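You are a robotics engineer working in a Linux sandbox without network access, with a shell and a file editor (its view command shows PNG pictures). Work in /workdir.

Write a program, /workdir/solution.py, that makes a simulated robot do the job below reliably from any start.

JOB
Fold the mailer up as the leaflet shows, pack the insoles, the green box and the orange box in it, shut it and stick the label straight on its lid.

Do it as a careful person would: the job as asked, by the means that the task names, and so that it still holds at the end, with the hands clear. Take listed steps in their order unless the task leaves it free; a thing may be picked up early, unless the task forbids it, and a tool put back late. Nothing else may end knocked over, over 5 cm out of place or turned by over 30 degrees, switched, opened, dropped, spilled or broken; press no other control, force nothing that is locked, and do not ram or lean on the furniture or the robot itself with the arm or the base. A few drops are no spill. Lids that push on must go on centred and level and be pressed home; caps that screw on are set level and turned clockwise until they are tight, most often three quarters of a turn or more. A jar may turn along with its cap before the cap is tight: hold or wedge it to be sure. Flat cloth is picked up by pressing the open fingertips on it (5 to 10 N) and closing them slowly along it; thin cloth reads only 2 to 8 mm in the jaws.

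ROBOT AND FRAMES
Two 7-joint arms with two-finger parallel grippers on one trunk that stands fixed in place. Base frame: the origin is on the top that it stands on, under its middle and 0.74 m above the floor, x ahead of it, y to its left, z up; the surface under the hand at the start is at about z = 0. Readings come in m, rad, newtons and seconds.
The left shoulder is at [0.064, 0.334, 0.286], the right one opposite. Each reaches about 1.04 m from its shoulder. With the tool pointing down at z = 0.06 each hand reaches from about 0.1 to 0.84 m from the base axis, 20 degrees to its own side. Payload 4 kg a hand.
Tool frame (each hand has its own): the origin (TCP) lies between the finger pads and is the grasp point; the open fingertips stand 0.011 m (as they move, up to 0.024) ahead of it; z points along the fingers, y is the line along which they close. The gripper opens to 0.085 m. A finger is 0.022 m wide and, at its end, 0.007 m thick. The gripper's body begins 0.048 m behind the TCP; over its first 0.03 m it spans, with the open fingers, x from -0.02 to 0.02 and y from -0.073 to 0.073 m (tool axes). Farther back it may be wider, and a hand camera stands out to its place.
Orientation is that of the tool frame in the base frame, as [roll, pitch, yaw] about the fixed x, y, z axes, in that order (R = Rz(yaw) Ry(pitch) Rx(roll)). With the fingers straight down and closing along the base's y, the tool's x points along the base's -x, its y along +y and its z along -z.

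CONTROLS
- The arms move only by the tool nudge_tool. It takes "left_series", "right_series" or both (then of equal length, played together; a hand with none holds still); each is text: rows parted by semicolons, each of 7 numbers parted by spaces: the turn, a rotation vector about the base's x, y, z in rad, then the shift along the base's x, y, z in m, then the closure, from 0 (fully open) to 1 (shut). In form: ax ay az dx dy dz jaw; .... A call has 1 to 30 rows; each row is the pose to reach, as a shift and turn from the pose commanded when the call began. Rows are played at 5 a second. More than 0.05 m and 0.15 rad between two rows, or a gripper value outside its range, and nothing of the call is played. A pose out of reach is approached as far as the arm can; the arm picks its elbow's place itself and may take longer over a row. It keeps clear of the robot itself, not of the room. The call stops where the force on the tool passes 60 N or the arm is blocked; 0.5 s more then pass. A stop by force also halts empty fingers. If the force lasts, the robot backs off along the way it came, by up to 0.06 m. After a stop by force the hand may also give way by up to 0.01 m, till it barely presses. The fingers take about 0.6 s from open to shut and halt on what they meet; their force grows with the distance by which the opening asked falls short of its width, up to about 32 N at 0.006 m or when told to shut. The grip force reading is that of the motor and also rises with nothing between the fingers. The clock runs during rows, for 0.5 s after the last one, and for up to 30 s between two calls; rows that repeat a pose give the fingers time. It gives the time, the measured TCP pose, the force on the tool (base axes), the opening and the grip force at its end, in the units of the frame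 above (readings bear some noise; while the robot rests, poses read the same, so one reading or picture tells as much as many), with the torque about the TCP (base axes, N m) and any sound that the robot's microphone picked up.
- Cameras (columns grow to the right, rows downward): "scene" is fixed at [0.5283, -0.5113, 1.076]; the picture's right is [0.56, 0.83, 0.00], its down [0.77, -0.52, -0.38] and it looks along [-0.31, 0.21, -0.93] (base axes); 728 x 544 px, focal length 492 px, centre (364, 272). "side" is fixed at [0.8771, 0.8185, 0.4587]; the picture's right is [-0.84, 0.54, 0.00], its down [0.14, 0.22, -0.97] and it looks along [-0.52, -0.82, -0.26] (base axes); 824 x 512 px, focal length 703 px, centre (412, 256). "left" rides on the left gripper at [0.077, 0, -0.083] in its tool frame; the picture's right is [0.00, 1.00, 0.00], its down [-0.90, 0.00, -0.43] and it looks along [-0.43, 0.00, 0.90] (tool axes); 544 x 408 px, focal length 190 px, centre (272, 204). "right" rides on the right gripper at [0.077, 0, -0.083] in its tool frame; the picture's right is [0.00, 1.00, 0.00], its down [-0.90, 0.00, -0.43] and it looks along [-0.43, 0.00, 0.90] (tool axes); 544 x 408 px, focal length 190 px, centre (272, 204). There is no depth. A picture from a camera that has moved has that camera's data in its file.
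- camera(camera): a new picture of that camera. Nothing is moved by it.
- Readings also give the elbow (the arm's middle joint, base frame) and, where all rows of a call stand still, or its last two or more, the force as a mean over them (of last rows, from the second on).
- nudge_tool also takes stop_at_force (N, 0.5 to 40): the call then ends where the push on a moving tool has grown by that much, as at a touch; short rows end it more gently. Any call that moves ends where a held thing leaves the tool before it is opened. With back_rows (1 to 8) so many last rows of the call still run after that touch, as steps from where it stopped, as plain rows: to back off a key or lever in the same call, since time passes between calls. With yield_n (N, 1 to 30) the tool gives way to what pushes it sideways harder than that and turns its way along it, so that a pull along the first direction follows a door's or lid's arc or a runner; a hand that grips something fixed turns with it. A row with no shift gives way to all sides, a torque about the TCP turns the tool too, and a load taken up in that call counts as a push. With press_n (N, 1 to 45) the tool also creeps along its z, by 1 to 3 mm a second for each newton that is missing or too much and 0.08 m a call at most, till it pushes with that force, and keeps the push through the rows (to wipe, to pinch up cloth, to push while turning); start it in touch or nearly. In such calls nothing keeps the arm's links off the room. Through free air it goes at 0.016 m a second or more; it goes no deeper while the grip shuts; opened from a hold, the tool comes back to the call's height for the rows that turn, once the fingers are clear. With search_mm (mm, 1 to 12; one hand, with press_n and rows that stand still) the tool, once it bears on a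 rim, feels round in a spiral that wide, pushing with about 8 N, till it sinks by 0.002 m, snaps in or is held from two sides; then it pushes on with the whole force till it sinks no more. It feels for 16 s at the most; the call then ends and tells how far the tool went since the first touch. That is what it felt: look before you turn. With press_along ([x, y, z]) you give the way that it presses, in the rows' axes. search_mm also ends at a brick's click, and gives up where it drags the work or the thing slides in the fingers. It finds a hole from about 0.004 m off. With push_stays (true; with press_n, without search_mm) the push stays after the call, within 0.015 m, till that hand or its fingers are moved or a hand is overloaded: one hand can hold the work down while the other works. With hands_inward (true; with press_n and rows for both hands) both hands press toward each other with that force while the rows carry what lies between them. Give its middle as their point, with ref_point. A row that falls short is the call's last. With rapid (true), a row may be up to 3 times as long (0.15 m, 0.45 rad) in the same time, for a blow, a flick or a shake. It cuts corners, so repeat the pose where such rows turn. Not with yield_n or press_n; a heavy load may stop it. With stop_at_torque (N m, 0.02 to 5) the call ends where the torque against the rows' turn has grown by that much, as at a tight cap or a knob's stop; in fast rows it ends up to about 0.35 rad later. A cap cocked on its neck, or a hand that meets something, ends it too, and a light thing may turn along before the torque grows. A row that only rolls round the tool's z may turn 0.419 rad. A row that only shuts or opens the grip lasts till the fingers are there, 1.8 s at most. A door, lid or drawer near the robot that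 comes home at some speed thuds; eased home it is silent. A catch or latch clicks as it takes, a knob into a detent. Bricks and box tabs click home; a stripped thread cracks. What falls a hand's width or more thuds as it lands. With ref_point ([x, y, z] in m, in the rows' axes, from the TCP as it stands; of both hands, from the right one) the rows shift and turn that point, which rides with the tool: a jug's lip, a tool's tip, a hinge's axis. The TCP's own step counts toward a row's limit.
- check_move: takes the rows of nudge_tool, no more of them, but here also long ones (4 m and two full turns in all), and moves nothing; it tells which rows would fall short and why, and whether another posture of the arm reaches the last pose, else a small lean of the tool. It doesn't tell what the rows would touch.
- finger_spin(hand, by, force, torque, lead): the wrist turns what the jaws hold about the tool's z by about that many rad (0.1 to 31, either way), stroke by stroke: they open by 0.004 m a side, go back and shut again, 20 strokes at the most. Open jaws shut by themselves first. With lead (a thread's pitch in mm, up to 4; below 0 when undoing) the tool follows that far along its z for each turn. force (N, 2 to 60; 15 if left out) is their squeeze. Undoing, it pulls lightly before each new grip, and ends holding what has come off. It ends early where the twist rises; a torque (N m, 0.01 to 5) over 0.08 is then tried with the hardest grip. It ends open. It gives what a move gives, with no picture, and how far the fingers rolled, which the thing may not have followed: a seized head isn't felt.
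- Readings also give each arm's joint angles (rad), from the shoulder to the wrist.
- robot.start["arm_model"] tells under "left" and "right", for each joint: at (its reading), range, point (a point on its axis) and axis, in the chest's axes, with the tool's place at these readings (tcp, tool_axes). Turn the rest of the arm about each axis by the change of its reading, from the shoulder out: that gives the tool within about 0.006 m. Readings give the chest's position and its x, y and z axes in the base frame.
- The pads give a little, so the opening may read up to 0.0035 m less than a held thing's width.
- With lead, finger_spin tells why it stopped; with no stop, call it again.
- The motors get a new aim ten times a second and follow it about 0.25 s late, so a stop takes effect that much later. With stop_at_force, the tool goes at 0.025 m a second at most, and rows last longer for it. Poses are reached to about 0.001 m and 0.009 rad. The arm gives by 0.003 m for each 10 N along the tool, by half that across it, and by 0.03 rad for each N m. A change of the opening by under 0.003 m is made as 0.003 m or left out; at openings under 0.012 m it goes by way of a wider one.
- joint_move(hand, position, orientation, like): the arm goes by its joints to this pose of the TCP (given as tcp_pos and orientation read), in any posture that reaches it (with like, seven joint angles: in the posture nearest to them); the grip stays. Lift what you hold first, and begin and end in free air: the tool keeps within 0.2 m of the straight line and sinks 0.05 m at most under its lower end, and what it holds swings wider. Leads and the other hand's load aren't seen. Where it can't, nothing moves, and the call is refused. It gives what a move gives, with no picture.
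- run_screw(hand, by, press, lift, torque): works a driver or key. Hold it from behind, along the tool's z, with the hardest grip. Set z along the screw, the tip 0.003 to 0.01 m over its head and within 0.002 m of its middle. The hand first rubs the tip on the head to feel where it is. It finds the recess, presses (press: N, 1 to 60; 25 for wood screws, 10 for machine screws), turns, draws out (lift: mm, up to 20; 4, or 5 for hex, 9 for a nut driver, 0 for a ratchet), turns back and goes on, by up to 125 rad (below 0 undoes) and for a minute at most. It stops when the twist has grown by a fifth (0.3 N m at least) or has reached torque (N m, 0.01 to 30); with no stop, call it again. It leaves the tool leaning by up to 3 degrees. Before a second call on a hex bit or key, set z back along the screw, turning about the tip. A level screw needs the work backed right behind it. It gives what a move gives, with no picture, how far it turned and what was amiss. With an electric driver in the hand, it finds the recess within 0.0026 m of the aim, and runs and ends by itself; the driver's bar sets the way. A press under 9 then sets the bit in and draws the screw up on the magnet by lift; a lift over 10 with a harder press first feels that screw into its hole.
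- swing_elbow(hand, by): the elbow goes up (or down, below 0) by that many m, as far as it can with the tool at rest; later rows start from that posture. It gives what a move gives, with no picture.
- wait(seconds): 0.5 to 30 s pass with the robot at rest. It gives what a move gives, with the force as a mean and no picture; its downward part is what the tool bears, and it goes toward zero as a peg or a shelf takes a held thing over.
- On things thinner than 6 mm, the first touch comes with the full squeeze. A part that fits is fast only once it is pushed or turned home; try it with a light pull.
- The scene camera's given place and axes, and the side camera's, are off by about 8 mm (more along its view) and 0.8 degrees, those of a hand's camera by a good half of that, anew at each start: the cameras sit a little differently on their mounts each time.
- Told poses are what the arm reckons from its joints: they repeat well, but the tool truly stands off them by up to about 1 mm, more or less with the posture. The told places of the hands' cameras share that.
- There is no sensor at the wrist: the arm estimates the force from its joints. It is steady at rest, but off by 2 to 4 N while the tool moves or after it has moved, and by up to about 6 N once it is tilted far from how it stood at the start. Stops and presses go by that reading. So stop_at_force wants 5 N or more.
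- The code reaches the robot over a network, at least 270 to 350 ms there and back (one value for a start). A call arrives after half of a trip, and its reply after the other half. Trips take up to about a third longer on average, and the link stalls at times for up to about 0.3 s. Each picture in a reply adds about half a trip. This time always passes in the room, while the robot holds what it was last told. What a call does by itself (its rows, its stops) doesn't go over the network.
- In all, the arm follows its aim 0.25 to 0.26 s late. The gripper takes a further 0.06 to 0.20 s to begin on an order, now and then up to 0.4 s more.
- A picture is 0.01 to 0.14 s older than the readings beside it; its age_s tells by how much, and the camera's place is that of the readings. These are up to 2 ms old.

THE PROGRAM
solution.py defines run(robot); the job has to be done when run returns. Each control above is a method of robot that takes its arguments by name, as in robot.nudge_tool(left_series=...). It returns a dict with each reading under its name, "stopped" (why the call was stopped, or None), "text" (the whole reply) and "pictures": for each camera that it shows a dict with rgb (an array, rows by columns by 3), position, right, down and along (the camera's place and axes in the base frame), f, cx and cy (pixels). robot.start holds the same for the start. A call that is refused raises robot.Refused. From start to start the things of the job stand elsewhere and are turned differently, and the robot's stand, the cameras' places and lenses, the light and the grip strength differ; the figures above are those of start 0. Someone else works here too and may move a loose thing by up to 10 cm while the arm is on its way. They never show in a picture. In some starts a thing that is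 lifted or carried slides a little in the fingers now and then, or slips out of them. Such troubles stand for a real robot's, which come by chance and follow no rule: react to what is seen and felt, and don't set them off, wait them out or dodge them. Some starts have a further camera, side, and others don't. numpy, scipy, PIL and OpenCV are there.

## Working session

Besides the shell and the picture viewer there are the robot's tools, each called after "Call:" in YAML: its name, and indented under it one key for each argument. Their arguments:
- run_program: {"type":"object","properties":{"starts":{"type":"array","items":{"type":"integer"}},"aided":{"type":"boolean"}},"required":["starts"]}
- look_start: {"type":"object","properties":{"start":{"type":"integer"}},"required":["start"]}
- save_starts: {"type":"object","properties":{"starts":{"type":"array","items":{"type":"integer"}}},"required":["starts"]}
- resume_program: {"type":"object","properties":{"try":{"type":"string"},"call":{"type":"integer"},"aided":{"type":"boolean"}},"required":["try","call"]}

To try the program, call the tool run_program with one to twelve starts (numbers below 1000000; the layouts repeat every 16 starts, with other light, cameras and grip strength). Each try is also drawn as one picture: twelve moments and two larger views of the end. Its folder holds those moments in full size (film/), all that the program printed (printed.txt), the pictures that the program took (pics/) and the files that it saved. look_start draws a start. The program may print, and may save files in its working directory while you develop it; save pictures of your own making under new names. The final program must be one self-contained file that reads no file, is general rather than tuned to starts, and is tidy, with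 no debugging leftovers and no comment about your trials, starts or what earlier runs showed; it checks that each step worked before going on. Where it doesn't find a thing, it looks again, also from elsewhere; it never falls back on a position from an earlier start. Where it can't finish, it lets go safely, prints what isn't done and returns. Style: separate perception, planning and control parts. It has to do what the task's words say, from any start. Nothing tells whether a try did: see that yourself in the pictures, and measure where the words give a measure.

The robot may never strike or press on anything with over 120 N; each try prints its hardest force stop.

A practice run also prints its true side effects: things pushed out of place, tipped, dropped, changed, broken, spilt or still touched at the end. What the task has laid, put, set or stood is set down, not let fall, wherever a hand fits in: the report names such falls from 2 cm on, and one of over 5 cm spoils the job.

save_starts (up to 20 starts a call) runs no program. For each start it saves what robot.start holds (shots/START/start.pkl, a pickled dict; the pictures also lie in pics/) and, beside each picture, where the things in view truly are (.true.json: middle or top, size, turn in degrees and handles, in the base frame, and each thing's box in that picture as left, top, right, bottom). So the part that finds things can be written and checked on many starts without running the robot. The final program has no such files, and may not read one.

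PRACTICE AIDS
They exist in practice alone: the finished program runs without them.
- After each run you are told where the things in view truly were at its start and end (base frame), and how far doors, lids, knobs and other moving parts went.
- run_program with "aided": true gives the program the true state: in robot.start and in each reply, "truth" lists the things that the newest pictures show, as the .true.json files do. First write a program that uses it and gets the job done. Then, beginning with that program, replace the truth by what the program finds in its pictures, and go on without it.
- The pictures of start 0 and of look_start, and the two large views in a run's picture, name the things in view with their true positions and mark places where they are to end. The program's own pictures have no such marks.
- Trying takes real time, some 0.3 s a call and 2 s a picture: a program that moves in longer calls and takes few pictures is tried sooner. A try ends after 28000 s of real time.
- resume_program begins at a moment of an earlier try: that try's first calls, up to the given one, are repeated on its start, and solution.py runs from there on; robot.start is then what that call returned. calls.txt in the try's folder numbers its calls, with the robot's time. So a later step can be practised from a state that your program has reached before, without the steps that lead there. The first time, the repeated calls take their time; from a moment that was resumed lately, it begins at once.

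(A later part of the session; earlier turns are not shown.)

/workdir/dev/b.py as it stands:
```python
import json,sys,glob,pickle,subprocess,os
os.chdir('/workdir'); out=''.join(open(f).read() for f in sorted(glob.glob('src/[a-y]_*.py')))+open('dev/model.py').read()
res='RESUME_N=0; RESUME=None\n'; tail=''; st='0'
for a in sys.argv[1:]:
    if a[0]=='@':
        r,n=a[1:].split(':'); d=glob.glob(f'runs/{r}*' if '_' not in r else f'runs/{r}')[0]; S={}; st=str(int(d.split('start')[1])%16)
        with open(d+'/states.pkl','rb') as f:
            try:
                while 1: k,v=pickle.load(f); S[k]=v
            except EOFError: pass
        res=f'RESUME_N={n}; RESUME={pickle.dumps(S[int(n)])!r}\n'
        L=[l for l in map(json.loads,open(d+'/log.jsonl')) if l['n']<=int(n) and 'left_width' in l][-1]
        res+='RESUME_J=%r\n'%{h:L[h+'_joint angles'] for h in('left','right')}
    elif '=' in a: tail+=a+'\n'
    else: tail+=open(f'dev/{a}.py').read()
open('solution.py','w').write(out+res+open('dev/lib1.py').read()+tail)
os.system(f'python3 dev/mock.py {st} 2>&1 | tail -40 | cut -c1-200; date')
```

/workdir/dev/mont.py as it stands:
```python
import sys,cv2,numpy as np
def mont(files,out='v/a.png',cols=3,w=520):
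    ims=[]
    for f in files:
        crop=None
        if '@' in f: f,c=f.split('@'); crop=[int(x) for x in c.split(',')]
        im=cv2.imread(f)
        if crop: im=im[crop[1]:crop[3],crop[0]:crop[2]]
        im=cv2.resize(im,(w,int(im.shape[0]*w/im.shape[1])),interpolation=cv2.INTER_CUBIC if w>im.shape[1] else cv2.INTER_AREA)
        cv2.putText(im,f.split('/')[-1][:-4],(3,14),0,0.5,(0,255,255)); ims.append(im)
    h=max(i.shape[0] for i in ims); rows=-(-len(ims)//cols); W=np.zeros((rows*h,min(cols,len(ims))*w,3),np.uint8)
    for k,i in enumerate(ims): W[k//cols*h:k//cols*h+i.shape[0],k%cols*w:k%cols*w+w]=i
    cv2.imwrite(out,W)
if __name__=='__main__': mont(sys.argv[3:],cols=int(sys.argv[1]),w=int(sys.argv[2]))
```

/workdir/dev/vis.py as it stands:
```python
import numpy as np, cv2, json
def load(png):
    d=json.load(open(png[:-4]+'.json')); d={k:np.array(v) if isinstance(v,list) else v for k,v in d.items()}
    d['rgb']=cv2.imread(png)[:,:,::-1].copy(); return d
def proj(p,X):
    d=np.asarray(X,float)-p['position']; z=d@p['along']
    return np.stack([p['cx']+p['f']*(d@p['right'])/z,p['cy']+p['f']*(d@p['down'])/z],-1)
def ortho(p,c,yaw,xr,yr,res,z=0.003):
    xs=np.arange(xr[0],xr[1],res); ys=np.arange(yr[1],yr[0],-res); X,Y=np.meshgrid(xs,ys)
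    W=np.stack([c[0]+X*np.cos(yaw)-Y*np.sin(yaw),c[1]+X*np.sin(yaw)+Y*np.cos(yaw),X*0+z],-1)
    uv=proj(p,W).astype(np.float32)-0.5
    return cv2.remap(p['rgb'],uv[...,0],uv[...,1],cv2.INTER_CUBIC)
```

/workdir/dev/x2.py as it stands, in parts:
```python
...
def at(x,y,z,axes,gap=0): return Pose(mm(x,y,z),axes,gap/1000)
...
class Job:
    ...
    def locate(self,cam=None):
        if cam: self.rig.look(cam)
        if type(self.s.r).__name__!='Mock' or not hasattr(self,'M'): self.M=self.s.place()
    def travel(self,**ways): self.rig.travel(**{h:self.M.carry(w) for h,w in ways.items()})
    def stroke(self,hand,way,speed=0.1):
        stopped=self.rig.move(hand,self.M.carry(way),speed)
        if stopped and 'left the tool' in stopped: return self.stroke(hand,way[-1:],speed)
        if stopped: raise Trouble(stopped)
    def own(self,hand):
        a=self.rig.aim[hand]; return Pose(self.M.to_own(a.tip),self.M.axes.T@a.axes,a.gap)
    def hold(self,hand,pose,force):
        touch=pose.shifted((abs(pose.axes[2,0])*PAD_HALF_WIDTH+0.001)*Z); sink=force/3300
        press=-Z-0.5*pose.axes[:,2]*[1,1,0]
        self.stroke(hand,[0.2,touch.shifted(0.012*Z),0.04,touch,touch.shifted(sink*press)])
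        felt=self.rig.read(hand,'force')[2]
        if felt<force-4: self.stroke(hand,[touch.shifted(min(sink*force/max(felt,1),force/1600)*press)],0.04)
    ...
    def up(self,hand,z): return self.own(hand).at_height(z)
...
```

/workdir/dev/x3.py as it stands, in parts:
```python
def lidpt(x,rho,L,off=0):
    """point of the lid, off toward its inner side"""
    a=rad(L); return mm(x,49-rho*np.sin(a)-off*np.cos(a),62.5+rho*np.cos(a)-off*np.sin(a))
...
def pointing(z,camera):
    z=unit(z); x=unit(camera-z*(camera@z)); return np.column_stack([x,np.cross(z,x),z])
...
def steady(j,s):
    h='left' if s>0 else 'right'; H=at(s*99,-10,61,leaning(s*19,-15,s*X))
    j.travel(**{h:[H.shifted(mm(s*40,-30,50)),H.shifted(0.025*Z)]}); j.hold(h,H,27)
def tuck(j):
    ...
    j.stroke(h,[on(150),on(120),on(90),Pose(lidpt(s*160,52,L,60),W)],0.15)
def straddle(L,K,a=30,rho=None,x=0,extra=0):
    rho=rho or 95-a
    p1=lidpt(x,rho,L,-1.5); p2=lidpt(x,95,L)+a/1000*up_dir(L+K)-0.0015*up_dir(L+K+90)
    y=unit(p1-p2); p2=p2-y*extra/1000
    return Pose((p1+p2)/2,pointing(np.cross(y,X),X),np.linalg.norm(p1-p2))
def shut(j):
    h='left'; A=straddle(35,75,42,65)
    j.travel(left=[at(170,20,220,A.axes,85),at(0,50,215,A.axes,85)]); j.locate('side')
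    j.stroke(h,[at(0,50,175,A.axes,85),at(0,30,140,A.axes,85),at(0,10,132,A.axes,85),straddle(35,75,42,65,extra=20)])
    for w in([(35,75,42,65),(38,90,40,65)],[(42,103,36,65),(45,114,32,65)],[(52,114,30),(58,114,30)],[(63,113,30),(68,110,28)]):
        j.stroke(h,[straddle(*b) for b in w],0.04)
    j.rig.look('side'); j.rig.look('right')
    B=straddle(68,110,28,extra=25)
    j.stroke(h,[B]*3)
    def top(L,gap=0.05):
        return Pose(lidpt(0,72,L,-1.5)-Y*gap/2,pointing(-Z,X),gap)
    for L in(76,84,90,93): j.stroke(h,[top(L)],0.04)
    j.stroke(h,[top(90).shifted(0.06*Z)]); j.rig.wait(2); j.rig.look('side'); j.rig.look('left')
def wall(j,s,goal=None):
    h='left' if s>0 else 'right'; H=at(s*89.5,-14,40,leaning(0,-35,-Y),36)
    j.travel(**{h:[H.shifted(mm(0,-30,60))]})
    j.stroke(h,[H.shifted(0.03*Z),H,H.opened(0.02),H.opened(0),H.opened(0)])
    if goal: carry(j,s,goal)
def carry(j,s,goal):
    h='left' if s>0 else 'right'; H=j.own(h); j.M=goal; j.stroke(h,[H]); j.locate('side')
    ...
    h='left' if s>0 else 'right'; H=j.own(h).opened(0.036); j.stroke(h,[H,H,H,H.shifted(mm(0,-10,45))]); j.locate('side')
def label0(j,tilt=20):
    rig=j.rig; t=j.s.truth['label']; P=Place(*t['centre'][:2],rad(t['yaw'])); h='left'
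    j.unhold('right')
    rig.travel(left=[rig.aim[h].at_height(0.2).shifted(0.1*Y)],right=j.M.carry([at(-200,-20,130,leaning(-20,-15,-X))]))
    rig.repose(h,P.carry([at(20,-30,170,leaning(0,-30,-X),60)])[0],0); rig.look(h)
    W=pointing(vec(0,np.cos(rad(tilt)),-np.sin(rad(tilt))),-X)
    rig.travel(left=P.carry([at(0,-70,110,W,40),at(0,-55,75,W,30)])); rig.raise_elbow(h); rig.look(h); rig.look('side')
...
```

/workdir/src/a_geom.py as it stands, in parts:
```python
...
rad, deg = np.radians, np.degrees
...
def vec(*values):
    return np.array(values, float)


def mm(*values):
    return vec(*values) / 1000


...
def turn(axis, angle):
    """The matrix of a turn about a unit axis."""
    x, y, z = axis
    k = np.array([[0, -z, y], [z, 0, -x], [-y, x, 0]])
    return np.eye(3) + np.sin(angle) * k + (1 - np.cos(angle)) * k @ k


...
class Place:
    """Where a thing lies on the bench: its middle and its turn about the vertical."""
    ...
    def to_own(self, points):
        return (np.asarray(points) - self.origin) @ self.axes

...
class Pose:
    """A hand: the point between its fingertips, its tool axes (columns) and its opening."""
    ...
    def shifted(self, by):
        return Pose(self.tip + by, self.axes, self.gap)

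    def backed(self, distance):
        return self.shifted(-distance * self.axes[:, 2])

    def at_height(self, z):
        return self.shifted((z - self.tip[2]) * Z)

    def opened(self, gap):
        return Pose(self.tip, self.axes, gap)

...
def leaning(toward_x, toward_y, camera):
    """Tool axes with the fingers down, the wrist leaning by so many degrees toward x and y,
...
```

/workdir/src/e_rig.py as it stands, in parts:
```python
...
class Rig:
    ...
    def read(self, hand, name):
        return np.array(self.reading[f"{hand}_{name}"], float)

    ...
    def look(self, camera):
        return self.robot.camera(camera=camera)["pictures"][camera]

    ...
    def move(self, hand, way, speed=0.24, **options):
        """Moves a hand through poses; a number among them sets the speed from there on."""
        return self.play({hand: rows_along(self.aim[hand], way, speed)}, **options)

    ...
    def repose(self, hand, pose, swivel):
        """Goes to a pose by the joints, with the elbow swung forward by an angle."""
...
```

View /workdir/v/a.png

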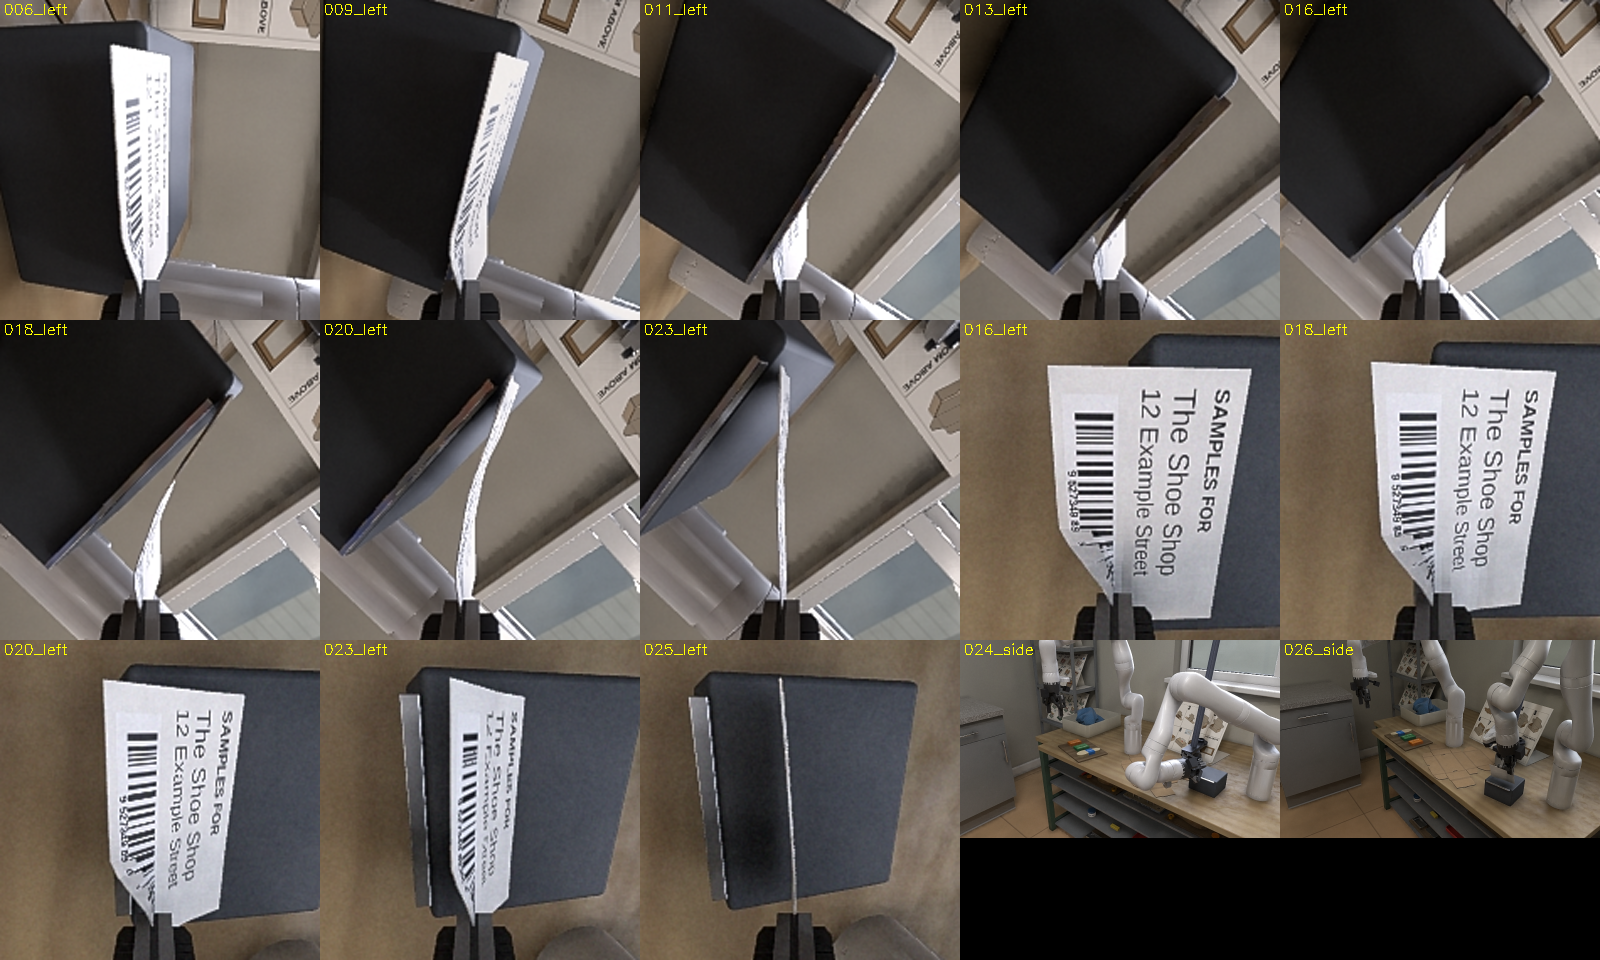

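```bash
cd /workdir && python3 - <<'E'
s=open('dev/x2.py').read()
s=s.replace("def hold(self,hand,pose,force):","def hold(self,hand,pose,force,slant=-0.5):").replace("press=-Z-0.5*pose","press=-Z+slant*pose")
open('dev/x2.py','w').write(s)
s=open('dev/x3.py').read()
s=s.replace("j.hold(h,H,27)","j.hold(h,H,25,0.5)")
a=s.index('def shut'); b=s.index('def wall')
s=s[:a]+'''def shut(j):
    h='left'; A=straddle(35,75,42,65)
    j.travel(left=[at(170,-40,200,leaning(45,-20,-Y),85)]); j.rig.repose(h,j.M.carry([at(60,40,215,A.axes,85)])[0],0.3); j.locate('side')
    j.stroke(h,[0.2,at(0,50,200,A.axes,85),at(0,50,175,A.axes,85),0.1,at(0,30,140,A.axes,85),at(0,10,132,A.axes,85),straddle(35,75,42,65,extra=20)])
    j.stroke(h,[straddle(*b) for b in((35,75,42,65),(38,90,40,65),(42,103,36,65),(45,112,32,65),(52,113,30),(58,113,30),(63,113,30),(70,110,28))]+[straddle(70,110,28,extra=25)]*3,0.04)
    def top(L,gap=0.05):
        return Pose(lidpt(0,72,L,-1.5)-Y*gap/2,pointing(-Z,X),gap)
    j.stroke(h,[top(L) for L in(76,84,90,92)],0.04)
    j.stroke(h,[top(90).shifted(0.06*Z)]); j.rig.look('side'); j.rig.look('left')
'''+s[b:s.index('def label0')]+'''
def peel(j):
    rig=j.rig; t=j.s.truth['label']; P=Place(*t['centre'][:2],rad(t['yaw'])); h='left'
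    j.stroke('right',[j.own('right').shifted(0.03*Z)]); 
    rig.travel(left=[rig.aim[h].at_height(0.2).shifted(0.1*Y)],right=j.M.carry([at(-150,0,130,leaning(-20,-10,-X))]))
    rig.repose(h,P.carry([at(20,-30,170,leaning(0,-30,-X),60)])[0],0); rig.look(h)
    z=vec(0,np.cos(rad(15)),-np.sin(rad(15))); g=Pose(mm(38,-21,77.5),pointing(z,-X))
    rig.travel(left=P.carry([g.opened(0.03).backed(0.05).shifted(0.03*Z),g.opened(0.03).backed(0.025)]))
    rig.move(h,P.carry([g.opened(0.03),g.opened(0.015),g,g]),0.05)
    def side(a,front): R=turn(Y,-rad(a)); c=mm(front,0,75.5); return Pose(c+R@(g.tip-c),R@g.axes)
    rig.move(h,P.carry([side(a,f) for a,f in((15,20),(30,17),(40,10),(45,0),(45,-17),(45,-35),(45,-60))]+[0.1,side(45,-60).shifted(0.03*Z)]),0.025)
    rig.look(h); print(j.s.truth['label'],j.s.truth['label feeder'])
def stick(j):
    rig=j.rig; h='left'
    def held(tilt,slope,lift=0):
        z=lambda a:vec(0,np.cos(rad(a)),-np.sin(rad(a)))
        return Pose(mm(38,33,63+lift)-0.054*z(slope),pointing(z(tilt),-X))
    def tell(c='left'): rig.look(c); t=j.s.truth['label']; print(j.M.to_own(t['centre']),t['yaw'],t['tilt'],t['foot_top_z'])
    j.locate('side'); j.travel(left=[held(25,25,50).shifted(mm(100,-30,0)),held(25,25,15)]); tell(); rig.look('right')
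    j.stroke(h,[held(25,25)],0.02); tell()
    j.stroke(h,[held(25,18),held(25,11.5)],0.02); tell()
    W=leaning(-15,0,-Y)
    def dab(x,y): return [0.1,at(x,y,78,W),0.03,at(x,y,63.5,W),at(x,y,63.5,W)]
    j.travel(right=[at(-30,22,110,W)])
    j.stroke('right',dab(-15,20)); tell()
    o=held(25,11.5); o=o.shifted(o.axes[:,1]*np.sign(o.axes[2,1])*0.005).opened(0.01)
    j.stroke(h,[o,o,o]); tell(); j.stroke(h,[o.shifted(-0.01*Y)],0.02); tell(); j.stroke(h,[o.shifted(-0.025*Y)],0.02); tell(); j.stroke(h,[o.shifted(mm(60,-70,40))]); tell()
    for y in(22,0,-22):
        j.stroke('right',sum([[j.up('right',0.078)] if x==-35 else [] for x in(-35,)],[])+sum([dab(x,y)+[0.1,at(x,y,78,W)] for x in(-30,5,40)],[])); tell('right')
    j.travel(right=[at(-30,40,160,W)]); tell('right')
'''
open('dev/x3.py','w').write(s)
E
python3 dev/b.py x2 x3 @049:172 'DO="j.travel(left=[at(200,-90,170,leaning(60,-40,-Y))]); carry(j,-1,Place(0.25,-0.15,rad(108))); unwall(j,-1); steady(j,-1); shut(j); peel(j); stick(j)"'
```

```text
REACH left ['shut:614'] 0.238 0.376
JOINT left ['shut:614'] j 4 0.0 j6 0.6
JOINT left ['shut:616'] j 7 -0.3 j6 1.04
JOINT left ['shut:619'] j 7 -0.23 j6 0.94
JOINT left ['peel:634'] j 7 -0.04 j6 1.09
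JOINT left ['peel:637'] j 6 0.01 j6 1.45
JOINT left ['peel:640'] j 6 -0.05 j6 1.85
JOINT left ['stick:648'] j 6 -0.03 j6 1.66
REACH right ['stick:654'] 0.238 0.252
JOINT right ['stick:654'] j 4 0.0 j6 0.26
REACH right ['stick:658'] 0.236 0.252
JOINT right ['stick:658'] j 4 -0.0 j6 0.21
mock ok, t 82
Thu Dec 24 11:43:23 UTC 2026
```

```bash
cd /workdir && sed -i 's/A.axes,85)\])\[0\],0.3)/A.axes,85)])[0],-0.2)/; s/at(170,-40,200,leaning(45,-20,-Y),85)/at(150,-50,200,leaning(30,-25,-Y),85)/; s/np.cos(rad(15)),-np.sin(rad(15))); g=Pose(mm(38,-21,77.5)/np.cos(rad(22)),-np.sin(rad(22))); g=Pose(mm(38,-21,79)/; s/W=leaning(-15,0,-Y)/W=leaning(-15,-8,-Y)/' dev/x3.py; python3 dev/b.py x2 x3 @049:172 'DO="j.travel(left=[at(200,-90,170,leaning(60,-40,-Y))]); carry(j,-1,Place(0.25,-0.15,rad(108))); unwall(j,-1); steady(j,-1); shut(j); peel(j); stick(j)"'; JV=left python3 dev/mock.py 0 2>&1 | tail -22; cat dev/model.py | cut -c1-700
```

```text
JOINT left ['shut:616'] j 7 -0.41 j6 1.01
JOINT left ['shut:619'] j 7 -0.34 j6 0.9
JOINT left ['shut:620'] j 7 0.01 j6 0.94
JOINT left ['peel:634'] j 7 -0.14 j6 1.05
JOINT left ['peel:640'] j 6 0.0 j6 1.75
mock ok, t 82
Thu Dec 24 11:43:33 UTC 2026
['shut:614'] [ 0.1   0.26 -0.48  2.2  -0.8   0.74 -0.16]
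['shut:615'] [ 1.05  0.69 -0.35  1.51  0.47  1.04  2.82]
JOINT left ['shut:616'] j 7 -0.41 j6 1.01
['shut:616'] [ 0.44  1.05 -0.71  1.33  0.03  1.12  3.46]
JOINT left ['shut:619'] j 7 -0.34 j6 0.9
['shut:619'] [ 0.86  0.78 -0.4   1.53  0.36  0.9   3.01]
JOINT left ['shut:620'] j 7 0.01 j6 0.94
['shut:620'] [ 0.85  0.7  -0.43  1.47  0.32  1.05  3.05]
JOINT left ['peel:634'] j 7 -0.14 j6 1.05
['peel:634'] [ 0.65  0.43 -0.5   1.66  0.22  1.11  3.19]
['peel:637'] [ 0.43  1.12  0.01  1.39 -0.12  1.81  1.5 ]
['peel:638'] [ 0.43  1.11  0.    1.48 -0.13  1.73  1.5 ]
JOINT left ['peel:640'] j 6 0.0 j6 1.75
['peel:640'] [ 0.77  1.04  0.24  1.39 -0.14  2.04  0.87]
['stick:648'] [ 0.65  1.11  0.05  1.28 -0.85  1.65  1.01]
['stick:649'] [ 0.65  1.14  0.05  1.27 -0.85  1.64  1.02]
['stick:650'] [ 0.64  1.17  0.05  1.26 -0.85  1.63  1.03]
['stick:656'] [ 0.64  1.16  0.05  1.26 -0.85  1.63  1.03]
['stick:656'] [ 0.63  1.17  0.05  1.24 -0.84  1.65  1.03]
['stick:656'] [ 0.61  1.18  0.06  1.19 -0.83  1.68  1.02]
['stick:656'] [ 0.51  1.08  0.09  1.28 -0.75  1.76  1.09]
mock ok, t 82
ARM_MODEL={"left": {"at": [0.82502, 0.40212, 0.02862, 1.54252, -0.01134, 1.19677, 2.34782], "range": [[-3.05433, 3.05433], [-2.19911, 2.19911], [-3.05433, 3.05433], [0.03491, 2.53073], [-3.05433, 3.05433], [-2.04204, 2.04204], [-3.05433, 3.05433]], "point": [[0.06, 0.33, -0.1283], [0.0639, 0.3336, 0.0], [0.1245, 0.2775, 0.1936], [0.1758, 0.2125, 0.3871], [0.3072, 0.0697, 0.311], [0.3762, -0.0008, 0.2723], [0.3762, -0.0009, 0.1049]], "axis": [[0.0, 0.0, -1.0], [0.7346, 0.6785, 0.0], [0.2656, -0.2875, 0.9202], [0.7164, 0.6976, 0.0112], [0.6524, -0.6642, -0.3651], [0.7136, 0.7006, 0.0006], [0.0006, 0.0003, -1.0]], "slides": [False, False, False, False, False, False, False], "tcp": [0.3763, -0.0
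```

```bash
cd /workdir && sed -i 's/pointing(np.cross(y,X),X)/pointing(np.cross(y,X),-X)/; s/pointing(-Z,X),gap/pointing(-Z,-X),gap/; s/A.axes,85)\])\[0\],-0.2)/A.axes,85)])[0],0.3)/; s/x=0,extra/x=25,extra/; s/at(0,50,200/at(25,50,200/; s/at(0,50,175/at(25,50,175/; s/at(0,30,140/at(25,30,140/; s/at(0,10,132/at(25,10,132/; s/lidpt(0,72/lidpt(25,72/' dev/x3.py; python3 dev/b.py x2 x3 @049:172 'DO="j.travel(left=[at(200,-90,170,leaning(60,-40,-Y))]); carry(j,-1,Place(0.25,-0.15,rad(108))); unwall(j,-1); steady(j,-1); shut(j); peel(j); stick(j)"'
```

```text
CLOSE ['shut:616'] 0.012 0.069
CLOSE ['shut:619'] 0.009 0.072
CLOSE ['shut:620'] 0.012 0.072
JOINT left ['peel:640'] j 6 0.0 j6 1.75
mock ok, t 82
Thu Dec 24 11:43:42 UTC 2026
```

```bash
cd /workdir && sed -i 's/leaning(s\*19,-15,s\*X)/leaning(s*21,-12,s*X)/' dev/x3.py; python3 dev/b.py x2 x3 @049:172 'DO="j.travel(left=[at(200,-90,170,leaning(60,-40,-Y))]); carry(j,-1,Place(0.25,-0.15,rad(108))); unwall(j,-1); steady(j,-1); shut(j); peel(j); stick(j)"'
```

```text
CLOSE ['shut:619'] 0.011 0.073
JOINT left ['peel:640'] j 6 0.0 j6 1.75
mock ok, t 82
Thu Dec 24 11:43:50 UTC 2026
```

Call:
resume_program:
  try: "049_start0"
  call: 172
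  aided: true

```text
start 0: the program ran to its end; ended at 521 s after 52 calls; force stops 0; side effects: none; picture: runs/054_start0/film.png
truly, at the start (base frame, m): mailer middle [0.221, -0.22, 0.002], turned 96.0 degrees; insoles middle [0.16, -0.588, 0.017], turned -103.0 degrees; mailer inside top [0.217, -0.221, 0.003], turned 96.0 degrees; green box middle [0.081, -0.571, 0.017], turned -103.0 degrees; orange box middle [-0.002, -0.552, 0.017], turned -103.0 degrees; label middle [0.225, 0.164, 0.075], turned 73.0 degrees; work t-shirt middle [-0.052, -0.832, 0.048], its own corners (two of the hem, then the upper outer ends) [[-0.061, -0.738, 0.008], [-0.033, -0.842, 0.006], [-0.181, -0.751, 0.016], [0.007, -0.763, 0.005]], the middle of its top edge [-0.085, -0.942, 0.008], 12% lying open; mailer right front ear middle [0.288, -0.102, 0.002], turned to -0.0 degrees (shut 90.0, open 0.0); laundry tub middle [-0.075, -0.84, 0.043], turned -180.0 degrees; mailer right inner wall middle [0.202, -0.03, 0.002], turned to -0.0 degrees (shut 90.0, open 0.0); mailer right wall top middle [0.206, -0.063, 0.002], turned to -0.0 degrees (shut 90.0, open 0.0); mailer right outer wall middle [0.209, -0.097, 0.002], turned to -0.0 degrees (shut 90.0, open 0.0); mailer front wall middle [0.3, -0.212, 0.002], turned to 0.0 degrees (shut 90.0, open 0.0); label feeder middle [0.178, 0.179, 0.038], turned 73.0 degrees; goods board middle [0.086, -0.572, 0.005], turned -103.0 degrees; mailer right back ear middle [0.133, -0.117, 0.002], turned to 0.0 degrees (shut 90.0, open 0.0)
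truly, at the end (base frame, m): label middle [0.25, -0.146, 0.062], turned 106.0 degrees; mailer right wall top middle [0.226, -0.06, 0.063], turned to 89.8 degrees (shut 90.0, open 0.0); mailer lid middle [0.251, -0.147, 0.06], turned to 91.4 degrees (shut 90.0, open 0.0); mailer left wall top middle [0.277, -0.233, 0.063], turned to 90.1 degrees (shut 90.0, open 0.0); mailer right inner wall middle [0.227, -0.064, 0.033], turned to 89.6 degrees (shut 90.0, open 0.0); mailer right outer wall middle [0.225, -0.057, 0.032], turned to 89.5 degrees (shut 90.0, open 0.0); mailer front wall middle [0.299, -0.133, 0.032], turned to 89.2 degrees (shut 90.0, open 0.0); mailer tuck flap middle [0.296, -0.134, 0.031], turned to 88.1 degrees (shut 90.0, open 0.0); mailer left lid wing middle [0.273, -0.226, 0.038], turned to 90.4 degrees (shut 90.0, open 0.0); mailer back wall middle [0.205, -0.16, 0.032], turned to 91.2 degrees (shut 90.0, open 0.0); mailer left inner wall middle [0.276, -0.23, 0.033], turned to 89.2 degrees (shut 90.0, open 0.0); mailer left outer wall middle [0.278, -0.237, 0.032], turned to 89.5 degrees (shut 90.0, open 0.0); mailer left front ear middle [0.304, -0.225, 0.031], turned to 89.4 degrees (shut 90.0, open 0.0); label feeder middle [0.179, 0.177, 0.038], turned 71.0 degrees; clamp nut middle [0.206, -0.03, -0.184], turned 0.0 degrees; right-foot press block middle [0.154, 0.045, -0.185], turned 0.0 degrees
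truly, parts that move: mailer right front ear turns from 90 (shut) to 0 (open) degrees: -0 at the start, -0 to 89.4 on the way, 89.4 at the end; mailer right inner wall turns from 90 (shut) to 0 (open) degrees: -0 at the start, -0 to 89.6 on the way, 89.6 at the end; mailer right wall top turns from 90 (shut) to 0 (open) degrees: -0 at the start, -0 to 90.5 on the way, 89.8 at the end; mailer right outer wall turns from 90 (shut) to 0 (open) degrees: -0 at the start, -0 to 89.6 on the way, 89.5 at the end; mailer front wall turns from 90 (shut) to 0 (open) degrees: 0 at the start, 0 to 90.1 on the way, 89.2 at the end; mailer right back ear turns from 90 (shut) to 0 (open) degrees: 0 at the start, 0 to 0 on the way, 0 at the end; mailer right lid wing turns from 90 (shut) to 0 (open) degrees: 1.2 at the start, 1.2 to 164.9 on the way, 94.9 at the end; mailer left wall top turns from 90 (shut) to 0 (open) degrees: 91.4 at the start, 90.1 to 92 on the way, 90.1 at the end
[173] travel t428 M(255,-179,2|88|0) F=90 B=89 L=-9 K=80 T+=90 I+=89 Ef-=89 O-=90 T-=92 I-=89 W-=90 |r w9.6 
[174] carry t429 M(250,-150,2|108|0) 
[176] unwall t431 W+=95 |r w36.4 
[179] hold t437 |r F(-1,-1,11) e(-1,-1,4) 
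[180] hold t438 |r F(-4,-1,31) e(-1,-2,11) 
[184] shut t449 M(252,-148,2|107|0) L=29 
[185] shut t453 L=65 K=105 |l w60.8 
[186] shut t456 L=90 K=90 
[187] shut t458 B=91 
[191] travel t462 O+=90 
[194] travel t470 |l w29.9 
[195] peel t472 |l F(0,-1,5) e(-1,-1,1) 
{'name': 'label', 'centre': [0.225, 0.154, 0.141], 'size': [0.1, 0.066, 0.0], 'yaw': 78.0, 'tilt': 58, 'foot_top_z': [0.093, 0.189]} {'name': 'label feeder', 'centre': [0.179, 0.177, 0.038], 'size': [0.12, 0.118, 0.075], 'yaw': 71.0, 'tilt': 0, 'foot_top_z': [0.0, 0.075]}
[0.0012 0.0006 0.085 ] 111.0 31 [0.064, 0.107]
[202] stick t484 L=85 K=95 
[0.0013 0.0047 0.077 ] 107.0 20 [0.065, 0.09]
[204] stick t486 L=87 K=92 
[0.0005 0.0019 0.071 ] 106.0 7 [0.064, 0.078]
[207] stick t492 L=89 K=90 |r F(0,1,12) e(0,-0,2) 
[0.0005 0.0019 0.07  ] 106.0 13 [0.061, 0.079]
[209] stick t494 L=92 K=88 |r F(0,0,8) e(0,0,1) 
[0.0015 0.0016 0.07  ] 106.0 10 [0.061, 0.078]
[0.0015 0.0016 0.069 ] 106.0 8 [0.061, 0.078]
[0.0024 0.0013 0.064 ] 106.0 5 [0.061, 0.067]
[0.0024 0.0013 0.063 ] 106.0 3 [0.061, 0.066]
[0.0024 0.0013 0.062 ] 106.0 3 [0.06, 0.064]
[219] stick t512 Ef+=89 
[0.0024 0.0013 0.062 ] 106.0 3 [0.06, 0.064]
[0.0024 0.0013 0.062 ] 106.0 3 [0.06, 0.064]
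[0.0024 0.0013 0.062 ] 106.0 3 [0.06, 0.064]
[224] end t520 M(252,-147,2|106|0) F=89 B=91 L=91 K=88 O+=90 T+=90 I+=90 W+=95 T-=90 I-=89 W-=90
```

```bash
cd /workdir; P=runs/054_start0/pics; python3 dev/lg.py 054 186-224 L K; ls $P/*.png | wc -l; python3 dev/mont.py 4 400 $(ls $P/*left.png $P/*right.png | sort | sed -n '2p;3p;4p;5p;6p;7p;9p;11p;12p;13p;15p;16p')
```

```text
186 nudge t456 L=89.9 K=89.7 
187 nudge t458 L=90.1 K=89.5 
188 camer t0 L=90.0 K=89.6 
189 camer t0 L=90.0 K=89.6 
190 nudge t460 L=89.8 K=89.8 
191 nudge t462 L=89.8 K=89.8 
192 joint t467 L=89.8 K=89.8 
193 camer t0 L=89.8 K=89.8 
194 nudge t470 L=89.8 K=89.8 
195 nudge t472 L=89.8 K=89.8 
196 nudge t477 L=89.8 K=89.8 
197 camer t0 L=89.8 K=89.8 
198 camer t0 L=89.8 K=89.8 
199 nudge t481 L=89.8 K=89.9 
200 camer t0 L=89.8 K=89.9 
201 camer t0 L=89.7 K=89.9 
202 nudge t484 L=84.7 K=94.6 
203 camer t0 L=84.7 K=94.6 
204 nudge t486 L=87.4 K=92.1 
205 camer t0 L=87.5 K=92.1 
206 nudge t490 L=87.5 K=92.1 
207 nudge t492 L=89.4 K=90.2 
208 camer t0 L=91.0 K=88.6 
209 nudge t494 L=91.5 K=88.1 
210 camer t0 L=91.5 K=88.1 
211 nudge t496 L=91.5 K=88.1 
212 camer t0 L=91.5 K=88.1 
213 nudge t498 L=91.5 K=88.1 
214 camer t0 L=91.5 K=88.1 
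215 nudge t500 L=91.5 K=88.1 
216 camer t0 L=91.5 K=88.1 
217 nudge t506 L=91.5 K=88.1 
218 camer t0 L=91.5 K=88.1 
219 nudge t512 L=91.5 K=88.1 
220 camer t0 L=91.5 K=88.1 
221 nudge t518 L=91.4 K=88.1 
222 camer t0 L=91.4 K=88.1 
223 nudge t520 L=91.4 K=88.1 
224 camer t0 L=91.4 K=88.1 
21
```

View /workdir/v/a.png

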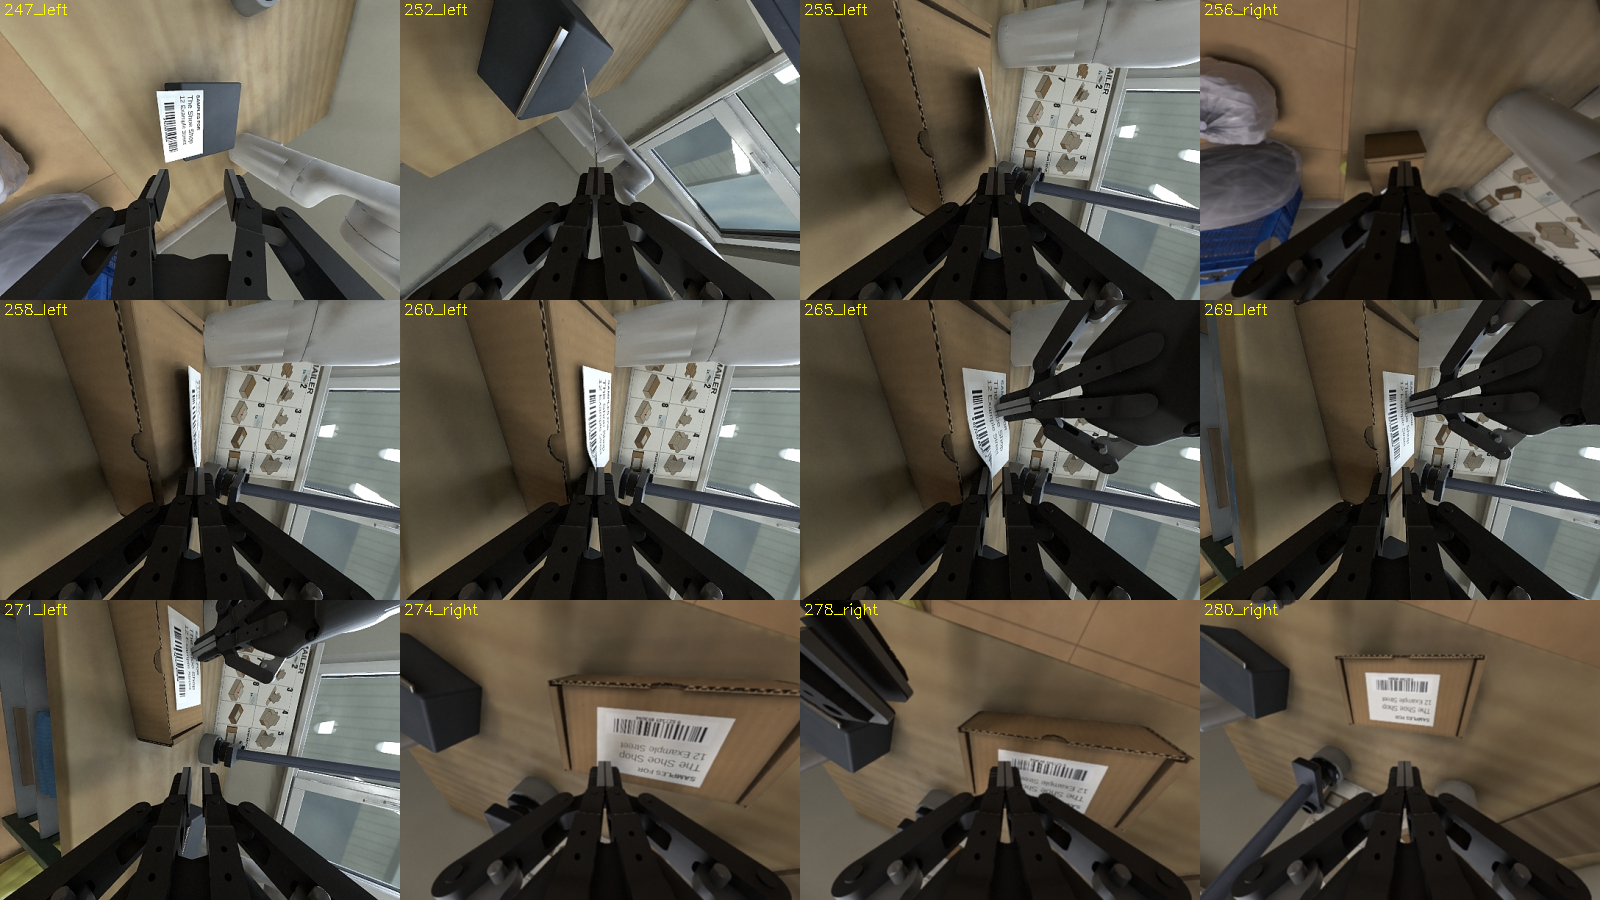

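```bash
cd /workdir && python3 - <<'E'
import sys; sys.path.insert(0,'dev')
from vis import *
ims=[]
for n in (0,1,3,5,7,11,15,8):
    p=load(f'shots/{n}/pics/000_scene.png')
    im=ortho(p,(0,0),np.pi/2,(-.9,.7),(-.55,.25),.002,0).copy()
    for x in(0,.3,.35,.4): 
        for u in range(0,800,40): cv2.line(im,(u,int((x+.25)/.002)),(u+4,int((x+.25)/.002)),(0,255,255))
    cv2.putText(im,str(n),(5,20),0,.7,(255,255,0)); ims.append(im)
cv2.imwrite('v/a.png',np.vstack([np.hstack(ims[i:i+2]) for i in range(0,8,2)])[:,:,::-1])
E
cp v/a.png v/b.png; python3 dev/mont.py 2 700 shots/8/pics/000_{scene,side,left,right}.png
```

```text
(no output)
```

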